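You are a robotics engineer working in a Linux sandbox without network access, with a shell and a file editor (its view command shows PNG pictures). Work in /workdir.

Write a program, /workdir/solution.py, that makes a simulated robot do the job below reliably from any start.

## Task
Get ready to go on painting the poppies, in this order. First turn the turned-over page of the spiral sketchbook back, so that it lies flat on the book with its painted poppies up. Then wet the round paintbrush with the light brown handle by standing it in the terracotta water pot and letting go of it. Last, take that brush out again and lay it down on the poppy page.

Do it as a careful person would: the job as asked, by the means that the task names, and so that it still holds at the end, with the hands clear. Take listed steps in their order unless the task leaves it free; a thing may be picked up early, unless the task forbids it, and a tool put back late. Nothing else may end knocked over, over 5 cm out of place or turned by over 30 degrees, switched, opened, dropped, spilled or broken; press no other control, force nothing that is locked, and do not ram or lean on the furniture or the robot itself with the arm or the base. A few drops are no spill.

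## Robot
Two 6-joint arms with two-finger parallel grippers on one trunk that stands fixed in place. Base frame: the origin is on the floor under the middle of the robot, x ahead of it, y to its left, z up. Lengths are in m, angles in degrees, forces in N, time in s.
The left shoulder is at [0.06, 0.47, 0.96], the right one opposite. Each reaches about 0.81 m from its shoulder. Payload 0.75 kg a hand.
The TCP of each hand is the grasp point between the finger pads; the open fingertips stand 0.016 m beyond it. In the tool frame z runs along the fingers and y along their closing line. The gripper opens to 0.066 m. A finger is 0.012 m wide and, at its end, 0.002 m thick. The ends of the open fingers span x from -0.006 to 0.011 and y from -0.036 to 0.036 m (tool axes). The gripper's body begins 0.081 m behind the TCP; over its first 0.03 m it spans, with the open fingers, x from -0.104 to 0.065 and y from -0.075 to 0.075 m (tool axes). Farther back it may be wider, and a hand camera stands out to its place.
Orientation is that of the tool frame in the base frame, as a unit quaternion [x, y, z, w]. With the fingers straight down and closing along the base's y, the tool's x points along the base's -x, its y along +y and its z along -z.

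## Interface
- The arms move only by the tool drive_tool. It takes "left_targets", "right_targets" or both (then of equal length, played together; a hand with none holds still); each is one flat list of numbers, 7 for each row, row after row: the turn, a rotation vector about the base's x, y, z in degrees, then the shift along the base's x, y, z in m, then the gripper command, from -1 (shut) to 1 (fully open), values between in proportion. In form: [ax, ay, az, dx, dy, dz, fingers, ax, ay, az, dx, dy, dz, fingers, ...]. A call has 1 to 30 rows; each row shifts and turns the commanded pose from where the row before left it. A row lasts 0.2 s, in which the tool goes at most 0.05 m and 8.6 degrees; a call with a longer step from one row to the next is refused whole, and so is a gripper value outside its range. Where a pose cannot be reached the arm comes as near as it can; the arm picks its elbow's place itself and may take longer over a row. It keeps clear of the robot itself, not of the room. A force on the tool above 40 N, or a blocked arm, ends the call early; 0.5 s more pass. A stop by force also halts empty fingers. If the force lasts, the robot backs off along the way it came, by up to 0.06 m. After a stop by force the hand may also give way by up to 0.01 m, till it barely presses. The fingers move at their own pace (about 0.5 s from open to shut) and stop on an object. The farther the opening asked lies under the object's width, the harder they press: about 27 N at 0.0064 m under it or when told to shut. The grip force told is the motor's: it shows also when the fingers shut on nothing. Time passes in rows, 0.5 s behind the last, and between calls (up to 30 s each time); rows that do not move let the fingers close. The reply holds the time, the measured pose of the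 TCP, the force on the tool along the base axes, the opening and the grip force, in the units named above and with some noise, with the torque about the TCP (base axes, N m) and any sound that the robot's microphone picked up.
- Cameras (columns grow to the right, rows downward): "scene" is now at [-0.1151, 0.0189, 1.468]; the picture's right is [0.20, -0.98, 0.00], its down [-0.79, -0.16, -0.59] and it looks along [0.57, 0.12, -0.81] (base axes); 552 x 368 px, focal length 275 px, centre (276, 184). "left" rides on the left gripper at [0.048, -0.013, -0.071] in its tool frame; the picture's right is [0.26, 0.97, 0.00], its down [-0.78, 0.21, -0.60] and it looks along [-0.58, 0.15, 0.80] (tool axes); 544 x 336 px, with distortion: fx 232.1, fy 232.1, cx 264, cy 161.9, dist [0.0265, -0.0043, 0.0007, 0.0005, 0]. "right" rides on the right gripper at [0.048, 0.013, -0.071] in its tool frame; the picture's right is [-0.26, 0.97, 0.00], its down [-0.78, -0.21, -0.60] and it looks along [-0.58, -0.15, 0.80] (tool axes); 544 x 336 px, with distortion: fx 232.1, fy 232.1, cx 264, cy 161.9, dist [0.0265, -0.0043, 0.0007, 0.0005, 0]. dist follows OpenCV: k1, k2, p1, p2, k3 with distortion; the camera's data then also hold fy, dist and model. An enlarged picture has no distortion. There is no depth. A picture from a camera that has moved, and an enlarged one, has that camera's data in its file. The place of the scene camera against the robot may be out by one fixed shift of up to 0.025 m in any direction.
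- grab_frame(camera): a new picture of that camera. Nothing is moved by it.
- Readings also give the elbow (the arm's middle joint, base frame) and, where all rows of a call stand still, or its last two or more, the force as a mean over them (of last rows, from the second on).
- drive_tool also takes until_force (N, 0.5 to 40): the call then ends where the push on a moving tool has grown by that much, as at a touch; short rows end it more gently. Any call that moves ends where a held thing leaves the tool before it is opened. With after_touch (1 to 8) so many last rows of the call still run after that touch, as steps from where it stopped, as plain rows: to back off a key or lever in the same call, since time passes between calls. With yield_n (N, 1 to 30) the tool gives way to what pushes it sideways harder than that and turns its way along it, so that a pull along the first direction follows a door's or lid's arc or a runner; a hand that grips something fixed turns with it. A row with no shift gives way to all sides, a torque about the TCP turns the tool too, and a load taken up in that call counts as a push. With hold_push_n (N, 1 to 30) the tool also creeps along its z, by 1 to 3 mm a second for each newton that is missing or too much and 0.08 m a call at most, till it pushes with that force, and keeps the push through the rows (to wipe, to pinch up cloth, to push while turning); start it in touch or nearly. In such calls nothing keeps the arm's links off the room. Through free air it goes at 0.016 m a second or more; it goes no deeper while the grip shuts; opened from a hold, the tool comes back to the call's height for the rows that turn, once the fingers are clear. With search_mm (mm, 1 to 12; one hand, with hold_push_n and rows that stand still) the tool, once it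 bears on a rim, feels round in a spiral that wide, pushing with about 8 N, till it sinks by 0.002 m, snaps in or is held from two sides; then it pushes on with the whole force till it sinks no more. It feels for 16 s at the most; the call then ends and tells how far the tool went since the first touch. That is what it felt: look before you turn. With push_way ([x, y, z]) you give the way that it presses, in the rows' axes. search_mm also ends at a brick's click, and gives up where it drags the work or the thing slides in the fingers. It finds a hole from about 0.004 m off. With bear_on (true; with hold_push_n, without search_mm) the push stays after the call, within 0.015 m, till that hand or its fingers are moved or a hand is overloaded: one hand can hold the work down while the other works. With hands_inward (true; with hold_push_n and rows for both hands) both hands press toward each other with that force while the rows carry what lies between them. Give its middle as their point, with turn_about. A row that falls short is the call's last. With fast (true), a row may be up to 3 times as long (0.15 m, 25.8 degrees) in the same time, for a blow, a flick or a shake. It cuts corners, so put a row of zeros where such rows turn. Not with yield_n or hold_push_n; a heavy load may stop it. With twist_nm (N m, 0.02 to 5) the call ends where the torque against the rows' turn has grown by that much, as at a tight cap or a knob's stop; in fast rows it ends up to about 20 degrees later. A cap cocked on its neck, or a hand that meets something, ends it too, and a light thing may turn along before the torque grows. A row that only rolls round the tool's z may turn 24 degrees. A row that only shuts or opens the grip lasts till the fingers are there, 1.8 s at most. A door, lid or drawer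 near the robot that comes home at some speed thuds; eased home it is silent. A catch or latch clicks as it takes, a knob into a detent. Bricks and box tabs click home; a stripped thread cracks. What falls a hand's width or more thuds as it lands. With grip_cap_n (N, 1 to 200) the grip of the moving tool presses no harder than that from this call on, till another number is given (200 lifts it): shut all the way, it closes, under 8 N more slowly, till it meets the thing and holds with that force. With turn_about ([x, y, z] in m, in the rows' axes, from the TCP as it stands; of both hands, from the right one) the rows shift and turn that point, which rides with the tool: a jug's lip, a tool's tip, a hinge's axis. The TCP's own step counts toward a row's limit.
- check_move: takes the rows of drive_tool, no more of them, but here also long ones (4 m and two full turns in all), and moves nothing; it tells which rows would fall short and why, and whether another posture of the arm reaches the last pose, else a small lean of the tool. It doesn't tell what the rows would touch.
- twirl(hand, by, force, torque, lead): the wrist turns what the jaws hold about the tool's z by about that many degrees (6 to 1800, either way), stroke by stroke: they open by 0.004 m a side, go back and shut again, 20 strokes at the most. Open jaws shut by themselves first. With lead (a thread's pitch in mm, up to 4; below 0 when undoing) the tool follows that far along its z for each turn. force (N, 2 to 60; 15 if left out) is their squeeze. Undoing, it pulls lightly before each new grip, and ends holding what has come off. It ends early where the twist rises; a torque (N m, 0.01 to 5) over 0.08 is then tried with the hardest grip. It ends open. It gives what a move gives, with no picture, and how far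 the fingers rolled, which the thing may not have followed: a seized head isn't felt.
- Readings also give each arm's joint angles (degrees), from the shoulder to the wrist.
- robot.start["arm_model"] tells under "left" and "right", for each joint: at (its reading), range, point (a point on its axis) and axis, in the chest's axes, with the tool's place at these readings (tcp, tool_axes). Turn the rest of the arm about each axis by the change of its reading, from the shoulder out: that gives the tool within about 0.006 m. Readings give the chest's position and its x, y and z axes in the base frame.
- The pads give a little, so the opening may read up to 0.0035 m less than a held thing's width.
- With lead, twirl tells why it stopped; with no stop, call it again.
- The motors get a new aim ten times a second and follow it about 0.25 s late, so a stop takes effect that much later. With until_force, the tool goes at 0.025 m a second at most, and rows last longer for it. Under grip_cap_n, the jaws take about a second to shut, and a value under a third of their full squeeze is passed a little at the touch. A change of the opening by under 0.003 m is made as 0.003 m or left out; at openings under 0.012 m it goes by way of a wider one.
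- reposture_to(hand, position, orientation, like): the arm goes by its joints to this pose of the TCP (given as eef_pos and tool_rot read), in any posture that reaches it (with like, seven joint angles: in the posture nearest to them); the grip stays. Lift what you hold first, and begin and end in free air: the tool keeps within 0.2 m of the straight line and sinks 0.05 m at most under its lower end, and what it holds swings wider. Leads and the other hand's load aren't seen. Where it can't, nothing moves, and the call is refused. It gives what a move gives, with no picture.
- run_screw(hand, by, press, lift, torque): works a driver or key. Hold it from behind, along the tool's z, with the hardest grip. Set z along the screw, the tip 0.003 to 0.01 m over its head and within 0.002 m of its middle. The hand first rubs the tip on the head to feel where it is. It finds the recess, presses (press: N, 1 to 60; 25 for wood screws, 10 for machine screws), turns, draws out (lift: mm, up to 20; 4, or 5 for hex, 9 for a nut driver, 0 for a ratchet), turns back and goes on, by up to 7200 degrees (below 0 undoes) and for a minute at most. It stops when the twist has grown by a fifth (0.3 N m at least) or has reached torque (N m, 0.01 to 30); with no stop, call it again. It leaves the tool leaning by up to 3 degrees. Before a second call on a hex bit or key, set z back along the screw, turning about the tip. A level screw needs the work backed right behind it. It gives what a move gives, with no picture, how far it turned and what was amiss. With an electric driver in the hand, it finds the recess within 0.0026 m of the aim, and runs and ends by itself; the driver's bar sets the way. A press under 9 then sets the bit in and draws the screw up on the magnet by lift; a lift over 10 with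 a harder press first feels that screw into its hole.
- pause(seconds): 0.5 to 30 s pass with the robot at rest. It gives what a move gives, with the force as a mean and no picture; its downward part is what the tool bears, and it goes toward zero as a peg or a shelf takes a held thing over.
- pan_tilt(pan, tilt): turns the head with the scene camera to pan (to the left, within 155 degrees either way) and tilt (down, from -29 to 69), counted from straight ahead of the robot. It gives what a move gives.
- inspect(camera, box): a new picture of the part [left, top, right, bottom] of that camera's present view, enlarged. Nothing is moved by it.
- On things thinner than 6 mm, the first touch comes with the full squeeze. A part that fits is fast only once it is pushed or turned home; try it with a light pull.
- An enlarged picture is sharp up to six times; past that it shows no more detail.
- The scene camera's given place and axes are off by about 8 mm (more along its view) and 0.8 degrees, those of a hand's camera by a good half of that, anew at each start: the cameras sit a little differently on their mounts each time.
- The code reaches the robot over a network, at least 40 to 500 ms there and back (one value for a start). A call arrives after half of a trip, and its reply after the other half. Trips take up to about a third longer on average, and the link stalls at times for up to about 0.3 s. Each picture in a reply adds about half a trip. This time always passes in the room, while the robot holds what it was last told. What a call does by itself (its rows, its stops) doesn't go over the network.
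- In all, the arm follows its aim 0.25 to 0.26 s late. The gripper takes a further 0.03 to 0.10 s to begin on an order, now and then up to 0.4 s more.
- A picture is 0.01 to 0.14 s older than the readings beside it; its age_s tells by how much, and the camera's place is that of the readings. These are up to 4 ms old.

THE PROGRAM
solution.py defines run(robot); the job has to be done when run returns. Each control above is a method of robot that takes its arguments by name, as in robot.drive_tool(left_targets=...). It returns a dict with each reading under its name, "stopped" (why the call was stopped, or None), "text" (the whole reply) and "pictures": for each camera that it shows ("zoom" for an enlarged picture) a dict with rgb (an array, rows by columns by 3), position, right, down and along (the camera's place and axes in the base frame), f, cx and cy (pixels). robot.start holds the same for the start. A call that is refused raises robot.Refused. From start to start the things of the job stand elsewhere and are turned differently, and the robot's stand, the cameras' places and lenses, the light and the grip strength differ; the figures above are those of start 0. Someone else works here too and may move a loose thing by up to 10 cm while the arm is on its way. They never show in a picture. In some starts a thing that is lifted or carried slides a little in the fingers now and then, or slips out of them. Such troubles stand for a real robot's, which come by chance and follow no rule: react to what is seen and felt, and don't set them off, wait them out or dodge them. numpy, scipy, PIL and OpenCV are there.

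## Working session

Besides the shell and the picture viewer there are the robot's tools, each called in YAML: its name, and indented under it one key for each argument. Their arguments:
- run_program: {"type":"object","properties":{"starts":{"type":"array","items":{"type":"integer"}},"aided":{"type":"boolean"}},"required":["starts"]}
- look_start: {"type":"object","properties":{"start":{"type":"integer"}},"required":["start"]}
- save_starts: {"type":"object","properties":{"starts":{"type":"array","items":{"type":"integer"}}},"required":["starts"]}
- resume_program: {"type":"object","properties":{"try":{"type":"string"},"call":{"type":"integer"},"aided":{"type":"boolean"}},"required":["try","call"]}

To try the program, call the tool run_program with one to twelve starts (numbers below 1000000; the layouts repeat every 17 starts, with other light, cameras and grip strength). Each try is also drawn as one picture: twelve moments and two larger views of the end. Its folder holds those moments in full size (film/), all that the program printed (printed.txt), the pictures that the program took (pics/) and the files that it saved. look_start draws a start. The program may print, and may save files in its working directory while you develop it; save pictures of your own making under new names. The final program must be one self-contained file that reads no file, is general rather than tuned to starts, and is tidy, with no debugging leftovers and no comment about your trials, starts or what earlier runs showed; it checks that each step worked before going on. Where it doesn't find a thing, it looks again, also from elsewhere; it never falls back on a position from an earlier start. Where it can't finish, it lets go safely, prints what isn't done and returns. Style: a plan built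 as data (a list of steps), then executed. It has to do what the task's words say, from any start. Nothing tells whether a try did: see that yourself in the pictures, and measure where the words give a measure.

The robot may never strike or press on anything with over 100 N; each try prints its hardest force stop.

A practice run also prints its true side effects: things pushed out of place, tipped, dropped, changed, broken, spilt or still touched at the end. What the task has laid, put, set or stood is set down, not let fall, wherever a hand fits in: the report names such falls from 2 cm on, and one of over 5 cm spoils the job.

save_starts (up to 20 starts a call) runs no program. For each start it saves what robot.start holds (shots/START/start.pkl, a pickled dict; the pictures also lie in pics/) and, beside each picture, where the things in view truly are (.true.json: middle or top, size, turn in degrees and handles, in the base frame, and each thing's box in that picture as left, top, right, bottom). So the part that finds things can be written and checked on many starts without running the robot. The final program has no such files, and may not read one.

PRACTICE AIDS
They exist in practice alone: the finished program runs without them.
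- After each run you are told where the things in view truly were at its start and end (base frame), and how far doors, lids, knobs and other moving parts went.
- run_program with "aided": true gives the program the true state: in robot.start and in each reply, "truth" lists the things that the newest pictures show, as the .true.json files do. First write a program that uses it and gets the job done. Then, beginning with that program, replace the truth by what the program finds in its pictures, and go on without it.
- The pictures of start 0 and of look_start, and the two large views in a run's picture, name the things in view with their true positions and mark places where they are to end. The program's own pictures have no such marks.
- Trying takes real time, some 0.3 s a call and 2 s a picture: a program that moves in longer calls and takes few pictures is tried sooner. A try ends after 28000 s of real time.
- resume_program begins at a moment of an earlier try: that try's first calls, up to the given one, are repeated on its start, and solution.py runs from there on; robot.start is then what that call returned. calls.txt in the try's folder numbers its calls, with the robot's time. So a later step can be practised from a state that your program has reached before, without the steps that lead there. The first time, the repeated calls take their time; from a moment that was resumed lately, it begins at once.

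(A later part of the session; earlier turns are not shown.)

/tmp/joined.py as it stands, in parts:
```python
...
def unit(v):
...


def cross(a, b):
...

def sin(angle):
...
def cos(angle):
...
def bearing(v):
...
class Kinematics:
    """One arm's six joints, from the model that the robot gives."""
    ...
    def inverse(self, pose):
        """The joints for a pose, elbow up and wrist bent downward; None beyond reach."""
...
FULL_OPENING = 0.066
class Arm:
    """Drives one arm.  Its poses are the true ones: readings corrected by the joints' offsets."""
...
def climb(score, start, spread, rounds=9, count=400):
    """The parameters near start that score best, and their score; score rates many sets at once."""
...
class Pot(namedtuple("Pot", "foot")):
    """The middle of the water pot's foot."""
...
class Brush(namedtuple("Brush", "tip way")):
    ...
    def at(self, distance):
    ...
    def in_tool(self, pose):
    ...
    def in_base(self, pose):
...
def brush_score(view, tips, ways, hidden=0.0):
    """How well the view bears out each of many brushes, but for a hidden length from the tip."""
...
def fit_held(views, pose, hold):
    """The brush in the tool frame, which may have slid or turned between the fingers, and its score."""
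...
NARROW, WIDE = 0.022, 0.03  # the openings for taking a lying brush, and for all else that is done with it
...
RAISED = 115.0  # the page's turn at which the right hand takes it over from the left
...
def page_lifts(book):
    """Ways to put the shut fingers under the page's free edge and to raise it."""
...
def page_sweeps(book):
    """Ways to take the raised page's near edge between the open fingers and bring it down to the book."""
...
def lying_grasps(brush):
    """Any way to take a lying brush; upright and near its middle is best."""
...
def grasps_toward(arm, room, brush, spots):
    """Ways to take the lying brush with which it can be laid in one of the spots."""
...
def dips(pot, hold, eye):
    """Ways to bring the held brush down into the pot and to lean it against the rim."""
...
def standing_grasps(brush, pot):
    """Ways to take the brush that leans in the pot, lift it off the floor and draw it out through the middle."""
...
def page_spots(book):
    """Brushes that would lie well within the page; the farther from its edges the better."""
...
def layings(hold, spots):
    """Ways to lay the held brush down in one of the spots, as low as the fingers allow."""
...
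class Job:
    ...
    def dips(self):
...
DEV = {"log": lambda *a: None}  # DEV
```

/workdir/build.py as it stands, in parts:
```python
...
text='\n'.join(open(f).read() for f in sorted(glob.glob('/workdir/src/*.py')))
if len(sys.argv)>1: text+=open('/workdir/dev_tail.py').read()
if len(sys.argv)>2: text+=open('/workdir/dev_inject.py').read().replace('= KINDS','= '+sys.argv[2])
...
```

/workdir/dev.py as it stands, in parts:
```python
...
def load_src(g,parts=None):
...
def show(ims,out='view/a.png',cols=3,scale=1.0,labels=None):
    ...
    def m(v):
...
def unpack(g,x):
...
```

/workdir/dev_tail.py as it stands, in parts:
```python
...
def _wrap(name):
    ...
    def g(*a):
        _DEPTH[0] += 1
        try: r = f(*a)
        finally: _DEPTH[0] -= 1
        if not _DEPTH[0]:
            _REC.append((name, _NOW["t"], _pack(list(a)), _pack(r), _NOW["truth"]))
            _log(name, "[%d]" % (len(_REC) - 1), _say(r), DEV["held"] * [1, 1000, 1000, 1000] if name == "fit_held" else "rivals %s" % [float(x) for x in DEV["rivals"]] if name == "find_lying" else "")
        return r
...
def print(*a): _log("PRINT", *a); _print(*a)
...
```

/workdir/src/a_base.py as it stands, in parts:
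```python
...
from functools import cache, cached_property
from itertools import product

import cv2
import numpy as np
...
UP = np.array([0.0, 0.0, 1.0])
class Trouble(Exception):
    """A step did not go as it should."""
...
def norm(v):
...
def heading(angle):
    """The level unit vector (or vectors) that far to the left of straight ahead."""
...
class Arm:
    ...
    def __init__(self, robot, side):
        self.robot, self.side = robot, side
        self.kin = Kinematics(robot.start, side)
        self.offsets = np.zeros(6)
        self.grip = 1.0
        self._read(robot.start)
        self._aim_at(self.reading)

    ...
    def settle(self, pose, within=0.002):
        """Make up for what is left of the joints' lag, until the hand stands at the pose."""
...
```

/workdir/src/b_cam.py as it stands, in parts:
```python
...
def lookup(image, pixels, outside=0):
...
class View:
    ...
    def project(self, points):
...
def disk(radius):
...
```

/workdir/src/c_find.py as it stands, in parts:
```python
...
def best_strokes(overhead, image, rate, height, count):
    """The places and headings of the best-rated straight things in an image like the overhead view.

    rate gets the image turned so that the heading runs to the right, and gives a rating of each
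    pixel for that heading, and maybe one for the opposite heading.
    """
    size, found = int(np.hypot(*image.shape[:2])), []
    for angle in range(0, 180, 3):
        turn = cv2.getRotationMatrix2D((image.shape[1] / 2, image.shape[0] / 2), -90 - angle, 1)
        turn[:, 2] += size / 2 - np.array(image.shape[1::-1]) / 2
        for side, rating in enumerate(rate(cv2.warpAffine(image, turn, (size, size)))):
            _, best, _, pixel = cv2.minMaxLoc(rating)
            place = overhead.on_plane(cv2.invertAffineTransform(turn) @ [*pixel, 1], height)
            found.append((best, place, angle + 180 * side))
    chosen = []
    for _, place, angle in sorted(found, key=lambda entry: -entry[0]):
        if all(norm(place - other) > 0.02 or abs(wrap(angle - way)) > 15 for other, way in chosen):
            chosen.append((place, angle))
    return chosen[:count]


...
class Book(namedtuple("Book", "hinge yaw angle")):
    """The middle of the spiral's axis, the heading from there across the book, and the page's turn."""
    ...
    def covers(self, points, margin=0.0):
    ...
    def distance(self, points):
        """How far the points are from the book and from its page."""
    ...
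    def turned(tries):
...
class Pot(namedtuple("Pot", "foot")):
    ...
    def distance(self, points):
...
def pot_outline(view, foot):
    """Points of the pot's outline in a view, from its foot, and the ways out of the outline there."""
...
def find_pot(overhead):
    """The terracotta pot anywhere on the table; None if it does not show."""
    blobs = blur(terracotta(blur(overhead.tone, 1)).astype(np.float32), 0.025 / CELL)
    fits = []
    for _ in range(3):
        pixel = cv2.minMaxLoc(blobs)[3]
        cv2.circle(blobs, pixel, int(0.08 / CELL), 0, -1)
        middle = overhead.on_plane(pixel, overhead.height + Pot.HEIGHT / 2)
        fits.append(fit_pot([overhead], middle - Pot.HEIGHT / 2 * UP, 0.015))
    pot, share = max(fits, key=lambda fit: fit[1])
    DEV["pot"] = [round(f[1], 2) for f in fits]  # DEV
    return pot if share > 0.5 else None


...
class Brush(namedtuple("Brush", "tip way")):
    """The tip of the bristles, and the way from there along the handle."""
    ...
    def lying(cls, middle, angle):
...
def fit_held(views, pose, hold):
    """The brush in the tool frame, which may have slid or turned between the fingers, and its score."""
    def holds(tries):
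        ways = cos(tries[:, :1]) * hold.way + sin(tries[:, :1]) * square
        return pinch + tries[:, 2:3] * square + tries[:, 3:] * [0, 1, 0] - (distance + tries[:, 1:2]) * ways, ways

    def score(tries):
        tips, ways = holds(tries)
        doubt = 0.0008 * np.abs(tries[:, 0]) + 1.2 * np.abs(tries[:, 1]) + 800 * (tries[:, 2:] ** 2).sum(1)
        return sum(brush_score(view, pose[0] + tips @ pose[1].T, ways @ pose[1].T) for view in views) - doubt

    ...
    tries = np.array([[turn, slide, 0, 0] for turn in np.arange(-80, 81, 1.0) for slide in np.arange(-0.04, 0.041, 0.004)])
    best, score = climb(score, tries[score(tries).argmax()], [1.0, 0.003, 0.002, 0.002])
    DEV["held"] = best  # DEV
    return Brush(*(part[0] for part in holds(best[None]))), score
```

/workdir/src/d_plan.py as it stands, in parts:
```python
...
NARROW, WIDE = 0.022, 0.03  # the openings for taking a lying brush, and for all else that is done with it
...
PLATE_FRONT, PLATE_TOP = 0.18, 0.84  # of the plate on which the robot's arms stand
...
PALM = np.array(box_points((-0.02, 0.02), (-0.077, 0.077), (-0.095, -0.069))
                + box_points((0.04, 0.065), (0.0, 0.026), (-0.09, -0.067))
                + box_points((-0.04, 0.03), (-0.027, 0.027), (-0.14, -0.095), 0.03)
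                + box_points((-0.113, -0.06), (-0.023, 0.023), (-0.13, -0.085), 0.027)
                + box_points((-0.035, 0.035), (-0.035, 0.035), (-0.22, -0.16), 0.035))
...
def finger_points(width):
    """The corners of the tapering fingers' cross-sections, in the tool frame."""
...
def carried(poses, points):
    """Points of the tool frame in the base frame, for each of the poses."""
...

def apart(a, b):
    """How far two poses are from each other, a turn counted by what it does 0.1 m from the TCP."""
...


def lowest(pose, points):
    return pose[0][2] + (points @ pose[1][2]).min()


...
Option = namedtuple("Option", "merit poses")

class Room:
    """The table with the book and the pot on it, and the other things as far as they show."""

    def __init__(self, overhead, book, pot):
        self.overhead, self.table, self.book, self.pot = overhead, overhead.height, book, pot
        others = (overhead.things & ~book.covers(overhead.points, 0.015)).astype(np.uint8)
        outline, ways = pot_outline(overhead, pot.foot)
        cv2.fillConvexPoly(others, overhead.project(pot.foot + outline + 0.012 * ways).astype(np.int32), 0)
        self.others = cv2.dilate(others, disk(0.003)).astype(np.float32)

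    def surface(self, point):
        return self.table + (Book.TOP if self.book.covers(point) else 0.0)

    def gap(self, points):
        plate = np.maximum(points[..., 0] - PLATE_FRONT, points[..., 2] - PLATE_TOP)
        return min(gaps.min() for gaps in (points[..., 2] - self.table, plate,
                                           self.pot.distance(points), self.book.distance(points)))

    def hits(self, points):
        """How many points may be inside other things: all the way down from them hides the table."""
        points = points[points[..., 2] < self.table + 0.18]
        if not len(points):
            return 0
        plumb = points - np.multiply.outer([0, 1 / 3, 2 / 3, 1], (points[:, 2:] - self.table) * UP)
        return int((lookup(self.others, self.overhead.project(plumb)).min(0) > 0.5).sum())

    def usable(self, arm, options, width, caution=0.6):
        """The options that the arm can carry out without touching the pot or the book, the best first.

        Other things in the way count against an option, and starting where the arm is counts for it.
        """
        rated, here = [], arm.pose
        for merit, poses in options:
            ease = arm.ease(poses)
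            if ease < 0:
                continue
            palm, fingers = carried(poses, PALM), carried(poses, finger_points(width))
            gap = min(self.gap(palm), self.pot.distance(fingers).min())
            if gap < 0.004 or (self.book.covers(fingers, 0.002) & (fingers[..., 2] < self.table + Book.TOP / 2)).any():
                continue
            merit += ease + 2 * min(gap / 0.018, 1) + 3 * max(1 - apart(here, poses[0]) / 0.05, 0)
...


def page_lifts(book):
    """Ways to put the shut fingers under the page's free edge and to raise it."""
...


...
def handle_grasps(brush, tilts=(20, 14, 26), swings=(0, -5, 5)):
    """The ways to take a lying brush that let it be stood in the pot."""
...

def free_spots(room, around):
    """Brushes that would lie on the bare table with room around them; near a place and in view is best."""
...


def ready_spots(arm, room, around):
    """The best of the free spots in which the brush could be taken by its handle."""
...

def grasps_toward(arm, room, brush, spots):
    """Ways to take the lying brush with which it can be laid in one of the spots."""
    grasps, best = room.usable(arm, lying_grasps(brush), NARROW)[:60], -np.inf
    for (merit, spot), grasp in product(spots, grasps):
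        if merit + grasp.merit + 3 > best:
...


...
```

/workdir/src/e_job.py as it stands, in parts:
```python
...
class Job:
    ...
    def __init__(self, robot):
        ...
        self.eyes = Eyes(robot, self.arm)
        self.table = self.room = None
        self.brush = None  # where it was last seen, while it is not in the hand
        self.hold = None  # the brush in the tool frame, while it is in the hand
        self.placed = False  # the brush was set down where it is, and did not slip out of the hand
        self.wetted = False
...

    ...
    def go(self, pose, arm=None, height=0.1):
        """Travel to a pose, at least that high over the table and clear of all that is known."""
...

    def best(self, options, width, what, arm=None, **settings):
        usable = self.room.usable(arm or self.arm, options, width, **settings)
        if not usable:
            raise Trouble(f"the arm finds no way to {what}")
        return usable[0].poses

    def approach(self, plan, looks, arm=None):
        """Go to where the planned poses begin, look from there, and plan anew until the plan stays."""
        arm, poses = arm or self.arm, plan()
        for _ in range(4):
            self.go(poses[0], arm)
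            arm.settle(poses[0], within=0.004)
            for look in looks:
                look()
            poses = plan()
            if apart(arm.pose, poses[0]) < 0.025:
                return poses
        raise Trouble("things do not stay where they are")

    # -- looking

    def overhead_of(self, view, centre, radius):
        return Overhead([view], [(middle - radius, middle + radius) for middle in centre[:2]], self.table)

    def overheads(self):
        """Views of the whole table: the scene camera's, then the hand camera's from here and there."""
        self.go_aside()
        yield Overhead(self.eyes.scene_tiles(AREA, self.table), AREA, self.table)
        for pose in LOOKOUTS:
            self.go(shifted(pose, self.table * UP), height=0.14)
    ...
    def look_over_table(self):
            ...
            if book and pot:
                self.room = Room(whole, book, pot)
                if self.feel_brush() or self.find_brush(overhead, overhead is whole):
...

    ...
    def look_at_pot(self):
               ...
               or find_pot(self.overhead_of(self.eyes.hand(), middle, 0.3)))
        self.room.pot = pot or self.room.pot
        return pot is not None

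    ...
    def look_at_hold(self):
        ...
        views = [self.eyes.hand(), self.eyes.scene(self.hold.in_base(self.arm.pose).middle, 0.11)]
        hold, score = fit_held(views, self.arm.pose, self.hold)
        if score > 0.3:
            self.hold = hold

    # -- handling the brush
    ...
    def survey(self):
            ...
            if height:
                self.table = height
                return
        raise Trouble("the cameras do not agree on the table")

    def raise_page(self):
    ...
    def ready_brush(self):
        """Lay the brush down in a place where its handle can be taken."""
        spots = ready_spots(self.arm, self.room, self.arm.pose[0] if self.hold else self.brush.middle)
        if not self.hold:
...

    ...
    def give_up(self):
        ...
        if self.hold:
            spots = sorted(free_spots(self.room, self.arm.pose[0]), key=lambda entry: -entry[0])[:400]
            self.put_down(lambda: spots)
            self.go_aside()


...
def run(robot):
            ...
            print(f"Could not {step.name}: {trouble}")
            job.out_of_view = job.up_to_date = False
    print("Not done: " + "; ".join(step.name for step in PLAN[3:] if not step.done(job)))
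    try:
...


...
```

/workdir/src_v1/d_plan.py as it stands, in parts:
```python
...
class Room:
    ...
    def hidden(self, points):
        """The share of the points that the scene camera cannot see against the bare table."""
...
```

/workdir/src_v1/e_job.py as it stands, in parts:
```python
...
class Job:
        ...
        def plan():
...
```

```bash
cd /workdir && cat > t34.py <<'EOF'
from dev import *
import sys
load_src(globals())
np.set_printoptions(precision=0,suppress=True,linewidth=200)
st,L=pickle.load(open(f'runs/{sys.argv[1]}/lag.pkl','rb'))
k=Kinematics(st,'right'); print(k.limits.T, k.shoulder*1000)
for side,t,before,aims,reading,joints,force,width in L:
    if side=='right' and float(sys.argv[2])<=t<=float(sys.argv[3]) and aims:
        print('%.1f'%t,'from',before[2],'ended',joints,'at',reading[0]*1000,'F',force)
        for a in aims[::2]: print('     ',k.inverse(a),a[0]*1000)
EOF
python3 t34.py 020_start206 191 192; grep -m1 STOPPED runs/020_start202/log.txt | cut -c1-30;  python3 t34.py 020_start202 190 196
```

```text
[[-175. -104.    2. -175. -105. -175.]
 [ 175.   70.  178.  175.  126.  175.]] [  60. -470.  960.]
191.3 from [ 3. 15. 89. -1. 67.  4.] ended [-34.   1. 120.  37.  42. -61.] at [ 430. -621.  934.] F [-8.  4. -2.]
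      [ 3.  4. 88. -1. 67.  4.] [ 511. -453. 1055.]
      [-6.  3. 95.  7. 61. -9.] [ 502. -499. 1024.]
      [-15.   3. 102.  15.  56. -21.] [ 487. -544.  998.]
      [-24.   2. 108.  22.  51. -33.] [ 467. -589.  975.]
      [-33.   1. 115.  30.  46. -46.] [ 440. -633.  954.]
      [-42.   1. 121.  37.  41. -58.] [ 405. -674.  934.]
      [-51.   0. 127.  45.  36. -71.] [ 362. -711.  914.]
      [-55.  10. 131.  49.  33. -77.] [ 328. -713.  839.]
 193.7 #116     STOPPED stoppe
[[-175. -104.    2. -175. -105. -175.]
 [ 175.   70.  178.  175.  126.  175.]] [  60. -470.  960.]
193.7 from [ 2. 14. 89. -1. 66.  2.] ended [-17.  12. 100.   6.  51. -26.] at [ 504. -585.  939.] F [-11.   4.  -5.]
      [ 3.  6. 88. -1. 65.  2.] [ 519. -453. 1043.]
      [-6. 10. 93.  1. 60. -8.] [ 521. -513.  991.]
      [-14.  11.  96.   3.  55. -18.] [ 512. -573.  960.]
      [-22.  13. 100.   5.  50. -27.] [ 492. -630.  930.]
      [-30.  15. 104.   7.  44. -36.] [ 463. -684.  901.]
      [-34.  22. 106.   8.  42. -41.] [ 436. -703.  840.]
195.5 from [-17.  12. 100.   6.  51. -26.] ended [-17.   8.  86.   5.  67. -23.] at [ 508. -586. 1041.] F [ -1.   1. -10.]
      [-17.   9.  97.   6.  54. -25.] [ 507. -586.  981.]
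      [-17.   7.  92.   5.  61. -24.] [ 505. -586. 1017.]
      [-17.   6.  87.   5.  67. -23.] [ 503. -587. 1054.]
```

View /workdir/runs/020_start206/film.png

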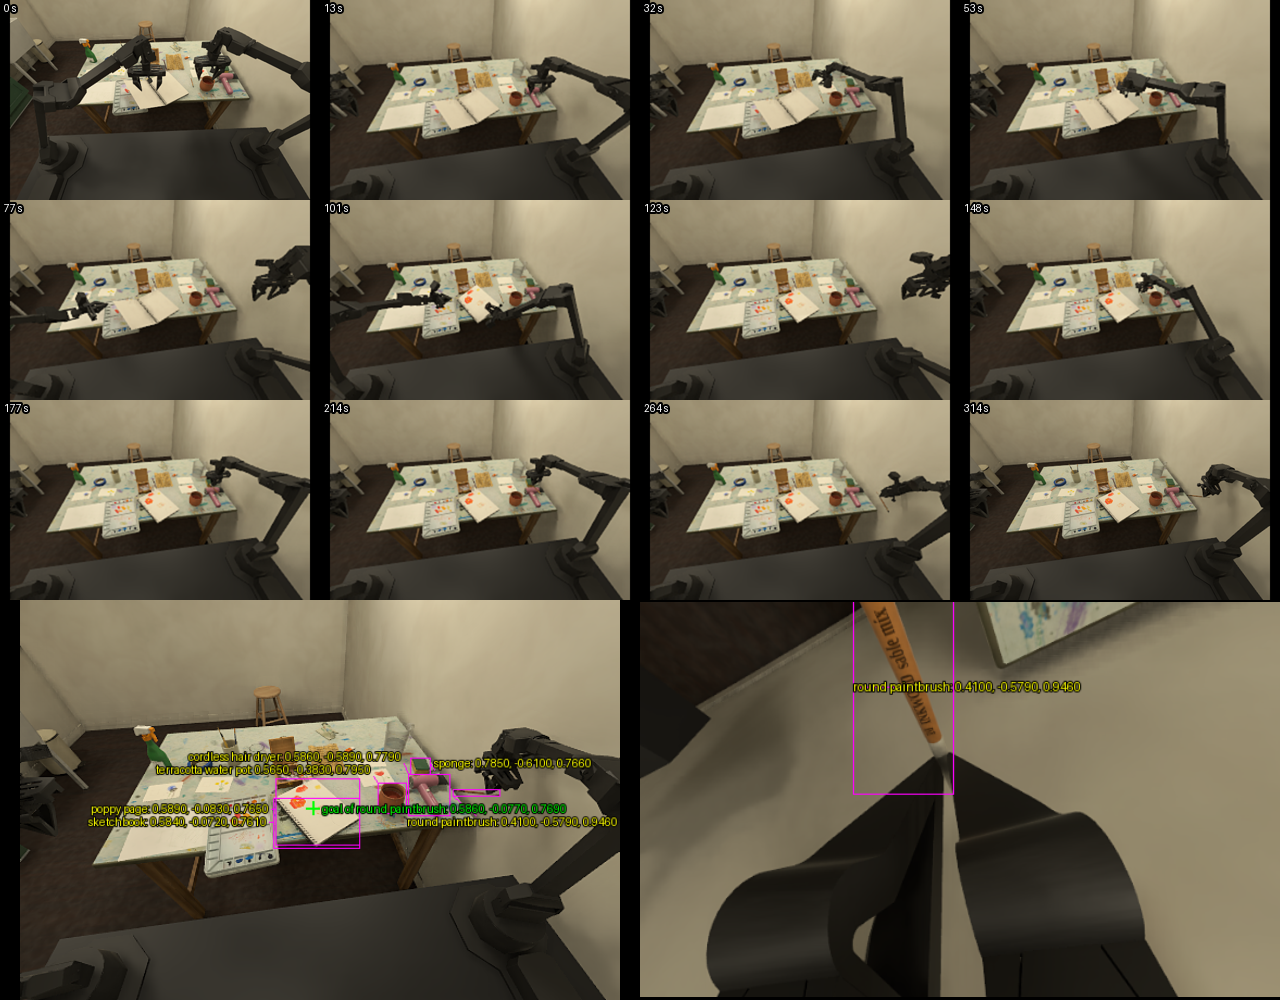

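```bash
cd /workdir && cat > t35.py <<'EOF'
from dev import *
load_src(globals())
np.set_printoptions(precision=3,suppress=True,linewidth=200)
G=[]
for d in sorted(glob.glob('runs/019_start*')+glob.glob('runs/020_start*')):
    R=pickle.load(open(d+'/rec.pkl','rb')); out=''
    for name,_,a,r,t in R:
        if name=='calibrate':
            wide,S,h=unpack(globals(),a); m=np.vstack([s[4] for s in S]); by=t['sketchbook']['centre'][1]
            out+='marks y %s (book y %.3f) x %.2f..%.2f '%(np.sort(m[:,1])[[0,2,5]],by,m[:,0].min(),m[:,0].max())
        if name=='fit_held' and len(G)<400:
            views,pose,hold=unpack(globals(),a)
            new,sc=fit_held(views,pose,hold); ch=DEV['held']
            sq=cross([0,1,0],hold.way)
            def score(tr):
                tips=hold.tip+tr[:,:1]*sq+tr[:,1:]*[0,1,0]; ways=np.tile(hold.way,(len(tr),1))
                return sum(brush_score(v,pose[0]+tips@pose[1].T,ways@pose[1].T) for v in views)-800*(tr**2).sum(1)
            s0=climb(score,[0,0],[0.002,0.002],rounds=5,count=100)[1]
            G.append((sc-s0,sc,ch[0],ch[1]*1000,int(d[-3:])))
    print(d[5:],out)
G=np.array(G); np.set_printoptions(precision=2); print(len(G)); print(G[np.argsort(-G[:,0])][:16])
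EOF
python3 t35.py
```

```text
019_start107 marks y [-0.671 -0.667 -0.665] (book y -0.072) x 0.41..1.06 
019_start108 marks y [-0.62  -0.619 -0.614] (book y -0.072) x 0.45..1.07 
019_start110 marks y [-0.628 -0.628 -0.626] (book y -0.022) x 0.42..1.08 
019_start111 marks y [-0.625 -0.623 -0.623] (book y -0.022) x 0.42..1.09 
019_start113 marks y [-0.583 -0.581 -0.581] (book y -0.022) x 0.42..1.10 
019_start114 marks y [-0.68 -0.68 -0.68] (book y -0.072) x 0.42..1.09 
019_start116 marks y [-0.656 -0.655 -0.655] (book y -0.072) x 0.39..1.06 
019_start117 marks y [-0.692 -0.628 -0.628] (book y -0.022) x 0.42..1.09 
020_start200 marks y [-0.613 -0.613 -0.613] (book y -0.022) x 0.39..1.04 
020_start201 marks y [-0.665 -0.662 -0.662] (book y -0.072) x 0.41..1.07 
020_start202 marks y [-0.661 -0.599 -0.596] (book y -0.022) x 0.39..1.03 
020_start203 marks y [-0.713 -0.647 -0.644] (book y -0.072) x 0.41..1.09 
020_start204 marks y [-0.62  -0.62  -0.619] (book y -0.022) x 0.35..1.05 
020_start205 marks y [-0.635 -0.617 -0.611] (book y -0.022) x 0.41..1.07 
020_start206 marks y [-0.683 -0.682 -0.679] (book y -0.072) x 0.45..1.06 
020_start207 marks y [-0.623 -0.623 -0.623] (book y -0.022) x 0.47..1.08 
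81
[[  0.43   0.72  -6.5    3.94 205.  ]
 [  0.27   0.82   1.71   2.73 205.  ]
 [  0.22   0.7    0.88   7.32 113.  ]
 [  0.21   0.82   2.04   1.95 107.  ]
 [  0.21   0.77   2.01   2.73 110.  ]
 [  0.2    0.77  -0.13   4.3  200.  ]
 [  0.17   0.86   1.29   2.77 203.  ]
 [  0.15   0.64  -3.15  -3.58 200.  ]
 [  0.12   0.75   1.38   3.99 117.  ]
 [  0.12   1.     0.23  -1.77 107.  ]
 [  0.12   0.67   3.66   2.59 200.  ]
 [  0.11   0.71  -1.39  -1.98 107.  ]
 [  0.11   0.64  -3.32   0.85 116.  ]
 [  0.11   0.79   1.06  -0.73 207.  ]
 [  0.1    0.84   0.44   2.24 201.  ]
 [  0.1    0.69  -0.62  -2.37 205.  ]]
```

```bash
cd /workdir && python3 - <<'EOF'
def edit(p,*pairs):
    s=open(p).read()
    for a,b in pairs:
        if isinstance(a,tuple):
            i=s.index(a[0]); j=s.index(a[1],i); s=s[:i]+b+s[j:]
        else:
            assert s.count(a)==1,(p,a,s.count(a)); s=s.replace(a,b)
    open(p,'w').write(s)
edit('src/a_base.py',
 ("        self.grip = 1.0\n","        self.grip = 1.0\n        self.shunned = []  # poses from which something has gone wrong\n"))
edit('src/c_find.py',
 ('''    """The brush in the tool frame, which may have slid or turned between the fingers, and its score."""''',
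  '''    """The brush in the tool frame: as given, unless the views clearly show that it has slid or turned."""'''),
 (('    best, score = climb(score, tries[score(tries).argmax()], [1.0, 0.003','\n',),
  '''    _, as_given = climb(score, np.zeros(4), [0, 0, 0.002, 0.002], rounds=5)
    best, changed = climb(score, tries[score(tries).argmax()], [1.0, 0.003, 0.002, 0.002])'''),
 ('    DEV["held"] = best  # DEV\n    return Brush(*(part[0] for part in holds(best[None]))), score\n',
  '    DEV["held"] = best, as_given, changed  # DEV\n    return Brush(*(part[0] for part in holds(best[None]))) if changed > max(as_given + 0.1, 0.3) else hold\n'))
edit('src/d_plan.py',
 (('class Room:','def page_lifts'),'''class Room:
    """The table with the book and the pot on it, and the other things as far as they show."""

    def __init__(self, overhead, table_end, book, pot):
        self.overhead, self.table, self.table_end, self.book, self.pot = overhead, overhead.height, table_end, book, pot
        others = (overhead.things & ~book.covers(overhead.points, 0.015)).astype(np.uint8)
        outline, ways = pot_outline(overhead, pot.foot)
        cv2.fillConvexPoly(others, overhead.project(pot.foot + outline + 0.012 * ways).astype(np.int32), 0)
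        self.others = cv2.dilate(others, disk(0.003)).astype(np.float32)

    def surface(self, point):
        return self.table + (Book.TOP if self.book.covers(point) else 0.0)

    def gap(self, points):
        plate = np.maximum(points[..., 0] - PLATE_FRONT, points[..., 2] - PLATE_TOP)
        return min(gaps.min() for gaps in (points[..., 2] - self.table, plate,
                                           self.pot.distance(points), self.book.distance(points)))

    def bare(self, points):
        """Which of these points on the table have nothing on them."""
        return ((lookup(self.others, self.overhead.project(points), 1) < 0.5) & (points[..., 1] > self.table_end)
                & (self.pot.distance(points) > 0.005) & ~self.book.covers(points, 0.005))

    def hits(self, points):
        """How many points may be inside other things: all the way down from them hides the table."""
        points = points[points[..., 2] < self.table + 0.18]
        if not len(points):
            return 0
        plumb = points - np.multiply.outer([0, 1 / 3, 2 / 3, 1], (points[:, 2:] - self.table) * UP)
        return int((lookup(self.others, self.overhead.project(plumb)).min(0) > 0.5).sum())

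    def usable(self, arm, options, width, caution=0.6):
        """The better options that the arm can carry out clear of the pot, the book and the table's end, the best first.

        Other things in the way count against an option, and starting where the arm is counts for it.
        """
        rated, here, best = [], arm.pose, -np.inf
        for merit, poses in sorted(options, key=lambda option: -option.merit):
            if merit + 6 < best:
                break
            ease = arm.ease(poses)
            if ease < 0:
                continue
            palm, fingers = carried(poses, PALM), carried(poses, finger_points(width))
            beside_book = self.book.distance(fingers[fingers[..., 2] < self.table + Book.TOP / 2]).min(initial=1)
            gap = min(self.gap(palm), palm[..., 1].min() - self.table_end, self.pot.distance(fingers).min(), beside_book)
            if gap < 0.004:
                continue
            merit += ease + 2 * min(gap / 0.018, 1) - caution * np.sqrt(self.hits(np.concatenate([palm, fingers], 1)))
            merit += 3 * nearness(here, poses[0]) - sum(nearness(pose, poses[0]) for pose in arm.shunned)
            rated.append(Option(merit, poses))
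            best = max(best, merit)
        return sorted(rated, key=lambda option: -option.merit)


'''),
 (('def apart','def lowest'),'''def nearness(a, b):
    """1 for equal poses, and 0 from 0.05 m apart; a turn counts by what it does 0.1 m from the TCP."""
    return max(1 - (norm(a[0] - b[0]) + 0.07 * np.linalg.norm(a[1] - b[1])) / 0.05, 0)


'''),
 (('def free_spots','def grasps_toward'),'''def table_spots(arm, room, near):
    """Brushes that would lie on the bare table before the arm, with their merits, the best first.

    Most of all it counts that the handle could be taken there; then, lying near a place and in view.
    """
    places = np.array([[*(arm.kin.shoulder[:2] + shift), room.table + Brush.RADIUS]
                       for shift in product(np.arange(0.25, 0.71, 0.025), np.arange(-0.1, 0.41, 0.025))])
    spots = []
    for angle in range(0, 360, 15):
        zone = [along * heading(angle) + aside * heading(angle + 90)
                for along, aside in product(np.linspace(-0.097, 0.097, 12), (-0.025, 0, 0.025))]
        for middle in places[room.bare(places[:, None] + zone).all(1)]:
            spot = Brush.lying(middle, angle)
            grasps = room.usable(arm, handle_grasps(spot, (20,), (0,)), NARROW)
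            merit = -3 * norm(middle - near) - 2 * room.overhead.hidden(spot.points)
            spots.append((merit + (grasps[0].merit if grasps else -20), spot))
    return sorted(spots, key=lambda entry: -entry[0])


'''),
 ("    for (merit, spot), grasp in product(spots, grasps):","    for (merit, spot), grasp in product(spots[:150], grasps):"))
edit('src/e_job.py',
 ("        self.table = self.room = None\n","        self.table = self.room = None\n        self.table_end = None  # how far to the right the table is known to reach; a wall may stand beyond\n        self.choice = None  # the arm that was last given poses to go through, and the first of those\n"),
 (('    def best(','    # -- looking'),'''    def best(self, options, width, what, arm=None, **settings):
        usable = self.room.usable(arm or self.arm, options, width, **settings)
        if not usable:
            raise Trouble(f"the arm finds no way to {what}")
        self.choice = arm or self.arm, usable[0].poses[0]
        return usable[0].poses

    def approach(self, plan, looks, arm=None):
        """Go to where the planned poses begin, look from there, and plan anew until the plan stays."""
        arm, poses = arm or self.arm, plan()
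        for rounds_left in (3, 2, 1, 0):
            self.go(poses[0], arm)
            arm.settle(poses[0], within=0.004)
            if rounds_left:
                for look in looks:
                    look()
                poses = plan()
            if nearness(arm.pose, poses[0]) > 0.5:
                return poses
        raise Trouble("the arm does not get to its place")

    def note_trouble(self):
        """Have everything looked at anew, and another way preferred to the one that was last chosen."""
        if self.choice:
            arm, pose = self.choice
            arm.shunned.append(pose)
        self.choice, self.out_of_view, self.up_to_date = None, False, False

'''),
 ("Room(whole, book, pot)","Room(whole, self.table_end, book, pot)"),
 ("        self.room.pot = pot or self.room.pot\n","        if pot and norm(pot.foot - self.room.pot.foot) > 0.008:\n            self.room.pot = pot\n"),
 ('''        hold, score = fit_held(views, self.arm.pose, self.hold)
        if score > 0.3:
            self.hold = hold
''','''        self.hold = fit_held(views, self.arm.pose, self.hold)
'''),
 ("                self.table = height\n","                self.table = height\n                self.table_end = np.percentile(np.vstack([sighting.marks for sighting in sightings])[:, 1], 2)\n                DEV[\"log\"](\"table_end\", self.table_end)  # DEV\n"),
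 ("spots = ready_spots(self.arm","spots = table_spots(self.arm"),
 ("            spots = sorted(free_spots(self.room, self.arm.pose[0]), key=lambda entry: -entry[0])[:400]\n","            spots = table_spots(self.arm, self.room, self.arm.pose[0])\n"),
 ("            job.out_of_view = job.up_to_date = False\n","            job.note_trouble()\n"))
edit('dev_tail.py',
 ('DEV["held"] * [1, 1000, 1000, 1000] if','"score %.3f given %.3f %s" % (DEV["held"][2], DEV["held"][1], DEV["held"][0] * [1, 1000, 1000, 1000]) if'))
EOF
grep -n 'apart(' src/*.py; sed -n '/def fit_held/,$p' src/c_find.py; cat t18.py | head -40
```

```text
def fit_held(views, pose, hold):
    """The brush in the tool frame: as given, unless the views clearly show that it has slid or turned."""
    def holds(tries):
        ways = cos(tries[:, :1]) * hold.way + sin(tries[:, :1]) * square
        return pinch + tries[:, 2:3] * square + tries[:, 3:] * [0, 1, 0] - (distance + tries[:, 1:2]) * ways, ways

    def score(tries):
        tips, ways = holds(tries)
        doubt = 0.0008 * np.abs(tries[:, 0]) + 1.2 * np.abs(tries[:, 1]) + 800 * (tries[:, 2:] ** 2).sum(1)
        return sum(brush_score(view, pose[0] + tips @ pose[1].T, ways @ pose[1].T) for view in views) - doubt

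    distance, square = (FINGERTIP - 0.005 * UP - hold.tip) @ hold.way, cross([0, 1, 0], hold.way)
    pinch = hold.at(distance)
    tries = np.array([[turn, slide, 0, 0] for turn in np.arange(-80, 81, 1.0) for slide in np.arange(-0.04, 0.041, 0.004)])
    _, as_given = climb(score, np.zeros(4), [0, 0, 0.002, 0.002], rounds=5)
    best, changed = climb(score, tries[score(tries).argmax()], [1.0, 0.003, 0.002, 0.002])
    DEV["held"] = best, as_given, changed  # DEV
    return Brush(*(part[0] for part in holds(best[None]))) if changed > max(as_given + 0.1, 0.3) else hold
from dev import *
import sys
load_src(globals())
np.set_printoptions(precision=1,suppress=True,linewidth=220)
exec(open('t15.py').read().split("if __name__")[0].split("load_src(globals())")[1])
np.set_printoptions(precision=1,suppress=True,linewidth=220)
def say(b,s): return 'mid %s az %.1f el %.1f s %.3f'%(b.middle*1000,bearing(b.way),np.degrees(np.arcsin(b.way[2])),s)
if 'L' in sys.argv[1]:
  for s in STARTS:
    O,B,P,b=getroom(s); t=time.time(); F=find_lying(O,O.height+0.0035)
    print(s,say(*F[0]),(F[0][0].middle-b.middle)*1000,[(round(x[1],2),int(norm(x[0].middle-b.middle)*1000)) for x in F[1:]],'%.1fs'%(time.time()-t))
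for run in sys.argv[2:]:
  for i,n,a,r,t in records(globals(),run):
    if n in ('fit_standing','fit_held','fit_lying','find_lying'):
        t0=time.time(); f=globals()[n](*a); f=f[0] if n=='find_lying' else f
        tb=t and t.get('round paintbrush'); b=f[0].in_base(a[1]) if n=='fit_held' else f[0]
        print(run,i,n,say(b,f[1]),'| true',tb and (tb['centre'],tb['yaw'],90-tb['tilt']),'views',len(a[0]) if n!='find_lying' else '','%.1fs'%(time.time()-t0))
```

```bash
cd /workdir && cat > t36.py <<'EOF'
"""Planning only: python3 t36.py what seed count -- one thing moved by up to 10 cm."""
from dev import *
import sys,types,copy
load_src(globals())
np.set_printoptions(precision=0,suppress=True,linewidth=200)
what,seed,count=sys.argv[1],int(sys.argv[2]),int(sys.argv[3]); rnd=np.random.default_rng(seed)
runs=sorted(glob.glob('runs/019_start*')+glob.glob('runs/020_start*')+glob.glob('runs/017_start*'))
def load(d):
    R=pickle.load(open(d+'/rec.pkl','rb')); st=pickle.load(open(d+'/lag.pkl','rb'))[0]
    i=[k for k,r in enumerate(R) if r[0]=='find_lying'][1]
    O=unpack(globals(),R[i][2])[0]; b=unpack(globals(),R[i][3]); b=b[0][0] if isinstance(b,list) else b[0]
    book,pot=unpack(globals(),R[i-2][3]),unpack(globals(),R[i-1][3])
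    robot=types.SimpleNamespace(start=st)
    return Arm(robot,'right'),Arm(robot,'left'),O,book,pot,b
def chain(arm,left,room,b):
    out=[]; t0=time.time()
    for name,a,opts,w in (('lift',left,page_lifts(room.book._replace(angle=150.0)),0.0),('sweep',arm,page_sweeps(room.book._replace(angle=RAISED)),FULL_OPENING)):
        r2=copy.copy(room); r2.book=room.book._replace(angle=150.0 if name=='lift' else RAISED)
        if not r2.usable(a,opts,w,caution=0): out.append('NO '+name)
    g=room.usable(arm,handle_grasps(b),NARROW)
    if not g:
        spots=table_spots(arm,room,b.middle); gs=room.usable(arm,grasps_toward(arm,room,b,spots),NARROW)
        if not gs: return out+['NO grasp (%d lying, %d spots)'%(len(room.usable(arm,lying_grasps(b),NARROW)),sum(m>-15 for m,_ in spots))]
        seen=b.in_tool(gs[0].poses[1]); hold=Brush(seen.tip*[1,0,1],unit(seen.way*[1,0,1]))
        l=room.usable(arm,layings(hold,spots),WIDE)
        if not l: return out+['NO laying']
        b=hold.in_base(l[0].poses[1]); b=Brush.lying(np.r_[b.middle[:2],room.table+Brush.RADIUS],bearing(b.way))
        g=room.usable(arm,handle_grasps(b),NARROW); out.append('ready %.1f/%.1f'%(gs[0].merit,l[0].merit))
        if not g: return out+['NO handle']
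    seen=b.in_tool(g[0].poses[1]); hold=Brush(seen.tip*[1,0,1],unit(seen.way*[1,0,1])); out.append('handle %.1f'%g[0].merit)
    d=room.usable(arm,dips(room.pot,hold,room.overhead.pos),WIDE)
    if not d: return out+['NO dip']
    s=hold.in_base(d[0].poses[-1]); a=bearing(s.way); tip=room.pot.foot+Pot.FLOOR*UP-0.036*heading(a)
    s=Brush(tip,sin(44)*heading(a)+cos(44)*UP); out.append('dip %.1f'%d[0].merit)
    g=room.usable(arm,standing_grasps(s,room.pot),WIDE)
    if not g: return out+['NO standing grasp']
    seen=s.in_tool(g[0].poses[1]); hold=Brush(seen.tip*[1,0,1],unit(seen.way*[1,0,1])); out.append('out %.1f'%g[0].merit)
    l=room.usable(arm,layings(hold,page_spots(room.book)),WIDE)
    return out+(['page %.1f'%l[0].merit] if l else ['NO page'])+['%.0fs'%(time.time()-t0)]
for k in range(count):
    d=runs[rnd.integers(len(runs))]; arm,left,O,book,pot,b=load(d)
    room=Room(O,book.hinge[1]-0.65,book,pot)
    for _ in range(1000):
        sh=heading(rnd.uniform(0,360))*rnd.uniform(0.04,0.1)
        if what=='none': sh*=0; break
        if what=='brush':
            nb=Brush.lying(b.middle+sh,bearing(b.way)+rnd.uniform(-20,20))
            if room.bare(nb.points).all(): b=nb; break
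        if what=='pot':
            ring=pot.foot+sh+0.05*heading(np.arange(0,360,20)); r2=copy.copy(room); r2.pot=Pot(pot.foot+5)
            if r2.bare(ring).all() and Pot(pot.foot+sh).distance(b.points).min()>0.003: room.pot=Pot(pot.foot+sh); break
        if what=='book':
            nb=book._replace(hinge=book.hinge+sh)
            if not nb.covers(b.points,0.003).any() and not nb.covers(pot.foot,0.055): room.book=nb; break
    r=chain(arm,left,room,b)
    if len(sys.argv)>4 or any('NO' in x for x in r): print(d[-3:],what,sh[:2]*1000,'pot',room.pot.foot[:2]*1000,'brush',b.middle[:2]*1000,'%.0f'%bearing(b.way),' '.join(r),flush=True)
EOF
(python3 t36.py none 0 6 v; python3 t36.py book 1 25) > /tmp/o1 2>&1 & (python3 t36.py brush 2 25; python3 t36.py pot 3 20) > /tmp/o2 2>&1; wait; cat /tmp/o1 /tmp/o2
```

```text
204 none [-0.  0.] pot [ 397. -292.] brush [ 551. -239.] 0 ready 12.0/6.0 handle 3.0 dip 4.0 out 2.6 page 5.0 3s
200 none [0. 0.] pot [ 549. -338.] brush [ 603. -243.] 0 ready 5.9/2.4 handle 1.2 dip 4.0 out 2.6 page 5.0 2s
200 none [-0. -0.] pot [ 549. -338.] brush [ 603. -243.] 0 ready 5.9/2.4 handle 1.2 dip 4.0 out 2.6 page 5.0 2s
206 none [-0. -0.] pot [ 565. -380.] brush [ 653. -287.] 0 ready 2.9/0.7 handle 0.5 dip 4.0 out 2.6 page 5.0 2s
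107 none [0. 0.] pot [ 471. -399.] brush [ 607. -289.] 0 ready 11.7/5.8 handle 3.0 dip 4.0 out 2.6 page 5.0 2s
203 none [0. 0.] pot [ 551. -392.] brush [ 608. -298.] -1 ready 9.0/4.8 handle 2.7 dip 4.0 out 2.6 page 5.0 2s
104 brush [89. 11.] pot [ 565. -383.] brush [ 743. -278.] -16 ready -13.8/-17.2 NO handle
203 pot [44. 26.] pot [ 595. -365.] brush [ 608. -298.] -1 ready -14.6/-17.5 NO handle
```

```bash
cd /workdir && cat > t37.py <<'EOF'
import sys; sys.argv=['', 'none','0','0']
exec(open('t36.py').read())
ims=[]
for run,potxy,bxy,ang in (('017_start104',None,(0.743,-0.278),-16),('020_start203',(0.595,-0.365),None,0),('020_start206',None,None,0)):
    arm,left,O,book,pot,b=load('runs/'+run); room=Room(O,book.hinge[1]-0.65,book,pot)
    if potxy: room.pot=Pot(np.r_[potxy,pot.foot[2]])
    if bxy: b=Brush.lying(np.r_[bxy,b.middle[2]],ang)
    spots=table_spots(arm,room,b.middle); R=[(m,s) for m,s in spots if m>-15]
    G=room.usable(arm,lying_grasps(b),NARROW)
    print(run,len(spots),'ready',len(R),[(round(float(m),1),(s.middle[:2]*1000).round().tolist(),int(bearing(s.way))) for m,s in R[:8]],'grasps',len(G))
    im=O.rgb.clip(0,255).astype(np.uint8).copy(); im[room.others>0.5]//=2
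    for m,s in R:
        p,q=O.project(s.at(np.array([0,.164]))).astype(int); cv2.arrowedLine(im,tuple(p),tuple(q),(0,200,0),1,tipLength=0.05)
    p,q=O.project(b.at(np.array([0,.164]))).astype(int); cv2.arrowedLine(im,tuple(p),tuple(q),(255,0,255),2,tipLength=0.05)
    cv2.circle(im,tuple(O.project(room.pot.foot).astype(int)),34,(0,0,255),2)
    ims.append(im[180:600,290:740])
show(ims)
EOF
python3 t37.py
```

```text
017_start104 386 ready 21 [(2.5, [685.0, -270.0], 165), (2.4, [685.0, -245.0], 180), (2.3, [710.0, -270.0], 165), (2.1, [660.0, -295.0], 135), (2.1, [685.0, -270.0], 150), (2.0, [635.0, -295.0], 150), (2.0, [735.0, -295.0], 180), (1.8, [660.0, -270.0], 165)] grasps 21
020_start203 266 ready 27 [(2.9, [585.0, -270.0], 180), (2.7, [660.0, -270.0], 150), (2.5, [635.0, -295.0], 150), (2.2, [660.0, -295.0], 135), (2.0, [635.0, -270.0], 165), (1.8, [585.0, -245.0], -165), (1.7, [610.0, -270.0], 180), (1.6, [685.0, -270.0], 150)] grasps 14
020_start206 424 ready 28 [(2.9, [635.0, -295.0], 135), (2.4, [660.0, -295.0], 135), (2.3, [685.0, -270.0], 165), (2.2, [710.0, -270.0], 165), (2.2, [685.0, -270.0], 150), (2.2, [685.0, -245.0], 180), (2.1, [635.0, -295.0], 150), (2.0, [660.0, -245.0], 180)] grasps 56
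```

View /workdir/view/a.png

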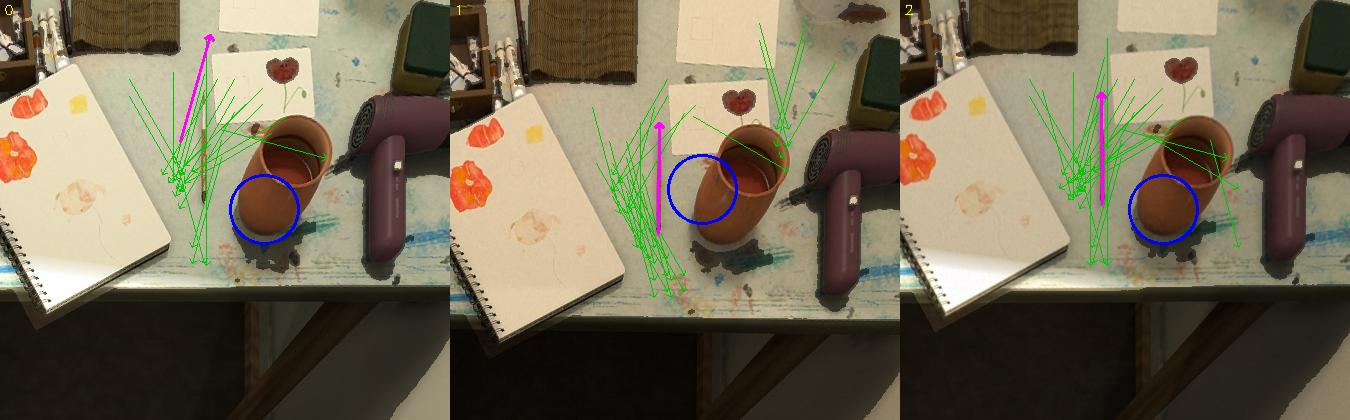

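```bash
cd /workdir && cat > edit.py <<'EOF'
def edit(p,*pairs):
    s=open(p).read()
    for a,b in pairs:
        if isinstance(a,tuple):
            i=s.index(a[0]); j=s.index(a[1],i); s=s[:i]+b+s[j:]
        else:
            assert s.count(a)==1,(p,a,s.count(a)); s=s.replace(a,b)
    open(p,'w').write(s)
EOF
python3 - <<'EOF'
from edit import edit
edit('src/d_plan.py',
 (('def table_spots','def grasps_toward'),'''def table_spots(arm, room, near):
    """Brushes that would lie on the bare table before the arm, with their merits, the best first.

    First come those whose handle could be taken, near a place and in view; then those on the way to the best one.
    """
    places = np.array([[*(arm.kin.shoulder[:2] + shift), room.table + Brush.RADIUS]
                       for shift in product(np.arange(0.25, 0.71, 0.025), np.arange(-0.1, 0.41, 0.025))])
    ready, others = [], []
    for angle in range(0, 360, 15):
        zone = [along * heading(angle) + aside * heading(angle + 90)
                for along, aside in product(np.linspace(-0.097, 0.097, 12), (-0.025, 0, 0.025))]
        for middle in places[room.bare(places[:, None] + zone).all(1)]:
            spot = Brush.lying(middle, angle)
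            grasps = room.usable(arm, handle_grasps(spot, (20,), (0,)), NARROW)
            if grasps:
                ready.append((grasps[0].merit - 3 * norm(middle - near) - 2 * room.overhead.hidden(spot.points), spot))
            else:
                others.append(spot)
    goal = max(ready, key=itemgetter(0))[1].points if ready else near
    halfway = [(-20 - 40 * np.linalg.norm(spot.points - goal, axis=1).mean(), spot) for spot in others]
    return sorted(ready + halfway, key=itemgetter(0), reverse=True)


'''),
 ("product(spots[:150], grasps)","product(spots, grasps)"))
edit('src/a_base.py',("from itertools import product\n","from itertools import product\nfrom operator import itemgetter\n"))
edit('src/c_find.py',("sorted(found, key=lambda entry: -entry[0])","sorted(found, key=itemgetter(0), reverse=True)"))
s=open('src/c_find.py').read().replace("key=lambda fit: fit[1]","key=itemgetter(1)"); open('src/c_find.py','w').write(s)
edit('t36.py',("    if not g:\n        spots=","    for hop in range(3):\n        if g: break\n        spots="),("        if not g: return out+['NO handle']\n","    if not g: return out+['NO handle']\n"),("any('NO' in x for x in r)","any('NO' in x or 'ready -1' in x or 'ready -2' in x for x in r)"))
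EOF
(python3 t36.py brush 2 70) > /tmp/o1 2>&1 & (python3 t36.py pot 3 70) > /tmp/o2 2>&1; wait; cat /tmp/o1 /tmp/o2
```

```text
111 brush [-21. -56.] pot [ 568. -359.] brush [ 585. -297.] 1 ready -2.1/1.8 handle 2.7 dip 3.7 out 1.3 page 5.0 1s
104 brush [89. 11.] pot [ 565. -383.] brush [ 743. -278.] -16 ready -17.1/-20.7 ready -16.1/-20.7 ready -16.1/-20.7 NO handle
104 brush [74. 21.] pot [ 565. -383.] brush [ 728. -268.] -1 ready -16.6/-20.8 ready -15.5/-20.5 ready -15.5/-20.5 NO handle
104 brush [ 72. -28.] pot [ 565. -383.] brush [ 726. -318.] -14 ready -17.7/-20.7 ready -15.2/-20.5 ready -15.2/-20.5 NO handle
104 brush [-44.   2.] pot [ 565. -383.] brush [ 610. -287.] -8 ready -17.4/-20.7 ready -16.1/-20.7 ready -16.1/-20.7 NO handle
206 brush [24. 41.] pot [ 565. -380.] brush [ 676. -246.] 13 ready -15.8/-20.7 ready -0.3/-20.7 ready 4.6/0.8 handle 0.5 dip 4.0 out 2.6 page 5.0 5s
203 pot [44. 26.] pot [ 595. -365.] brush [ 608. -298.] -1 ready -18.0/-21.0 ready 6.0/1.6 handle 1.0 dip 4.0 out 2.5 page 5.0 2s
108 pot [45. 57.] pot [ 620. -366.] brush [ 650. -281.] -0 ready -17.7/-21.1 ready 6.2/2.7 handle 1.9 dip 4.0 out 2.3 page 5.0 3s
110 pot [60. 26.] pot [ 591. -317.] brush [ 607. -236.] 0 ready -16.6/-20.6 ready -15.3/-20.6 ready -15.3/-20.6 NO handle
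105 pot [ 45. -24.] pot [ 558. -372.] brush [ 654. -241.] 0 ready -15.5/-20.3 ready -15.7/-20.3 ready -15.7/-20.3 NO handle
203 pot [49. 21.] pot [ 599. -371.] brush [ 608. -298.] -1 ready -17.1/-20.6 ready 5.1/1.5 handle 0.9 dip 4.0 out 2.3 page 5.0 3s
206 pot [67.  1.] pot [ 632. -379.] brush [ 653. -287.] 0 ready -16.9/-20.5 ready -15.5/-20.6 ready -15.3/-20.6 NO handle
104 pot [38. 37.] pot [ 602. -346.] brush [ 654. -289.] -0 NO grasp (0 lying, 7 spots)
206 pot [68. 34.] pot [ 632. -346.] brush [ 653. -287.] 0 NO grasp (0 lying, 11 spots)
200 pot [44. 16.] pot [ 593. -322.] brush [ 603. -243.] 0 ready -16.2/-20.6 ready -15.4/-20.7 ready -15.4/-20.7 NO handle
206 pot [50. 12.] pot [ 615. -368.] brush [ 653. -287.] 0 ready -19.1/-20.6 ready -15.6/-20.6 ready -15.6/-20.6 NO handle
117 pot [55. 13.] pot [ 561. -321.] brush [ 598. -241.] -0 ready -18.8/-20.9 ready -16.0/-20.5 ready -15.5/-20.5 NO handle
110 pot [58. 27.] pot [ 589. -316.] brush [ 607. -236.] 0 ready -16.4/-20.8 ready -15.3/-20.6 ready -15.3/-20.6 NO handle
```

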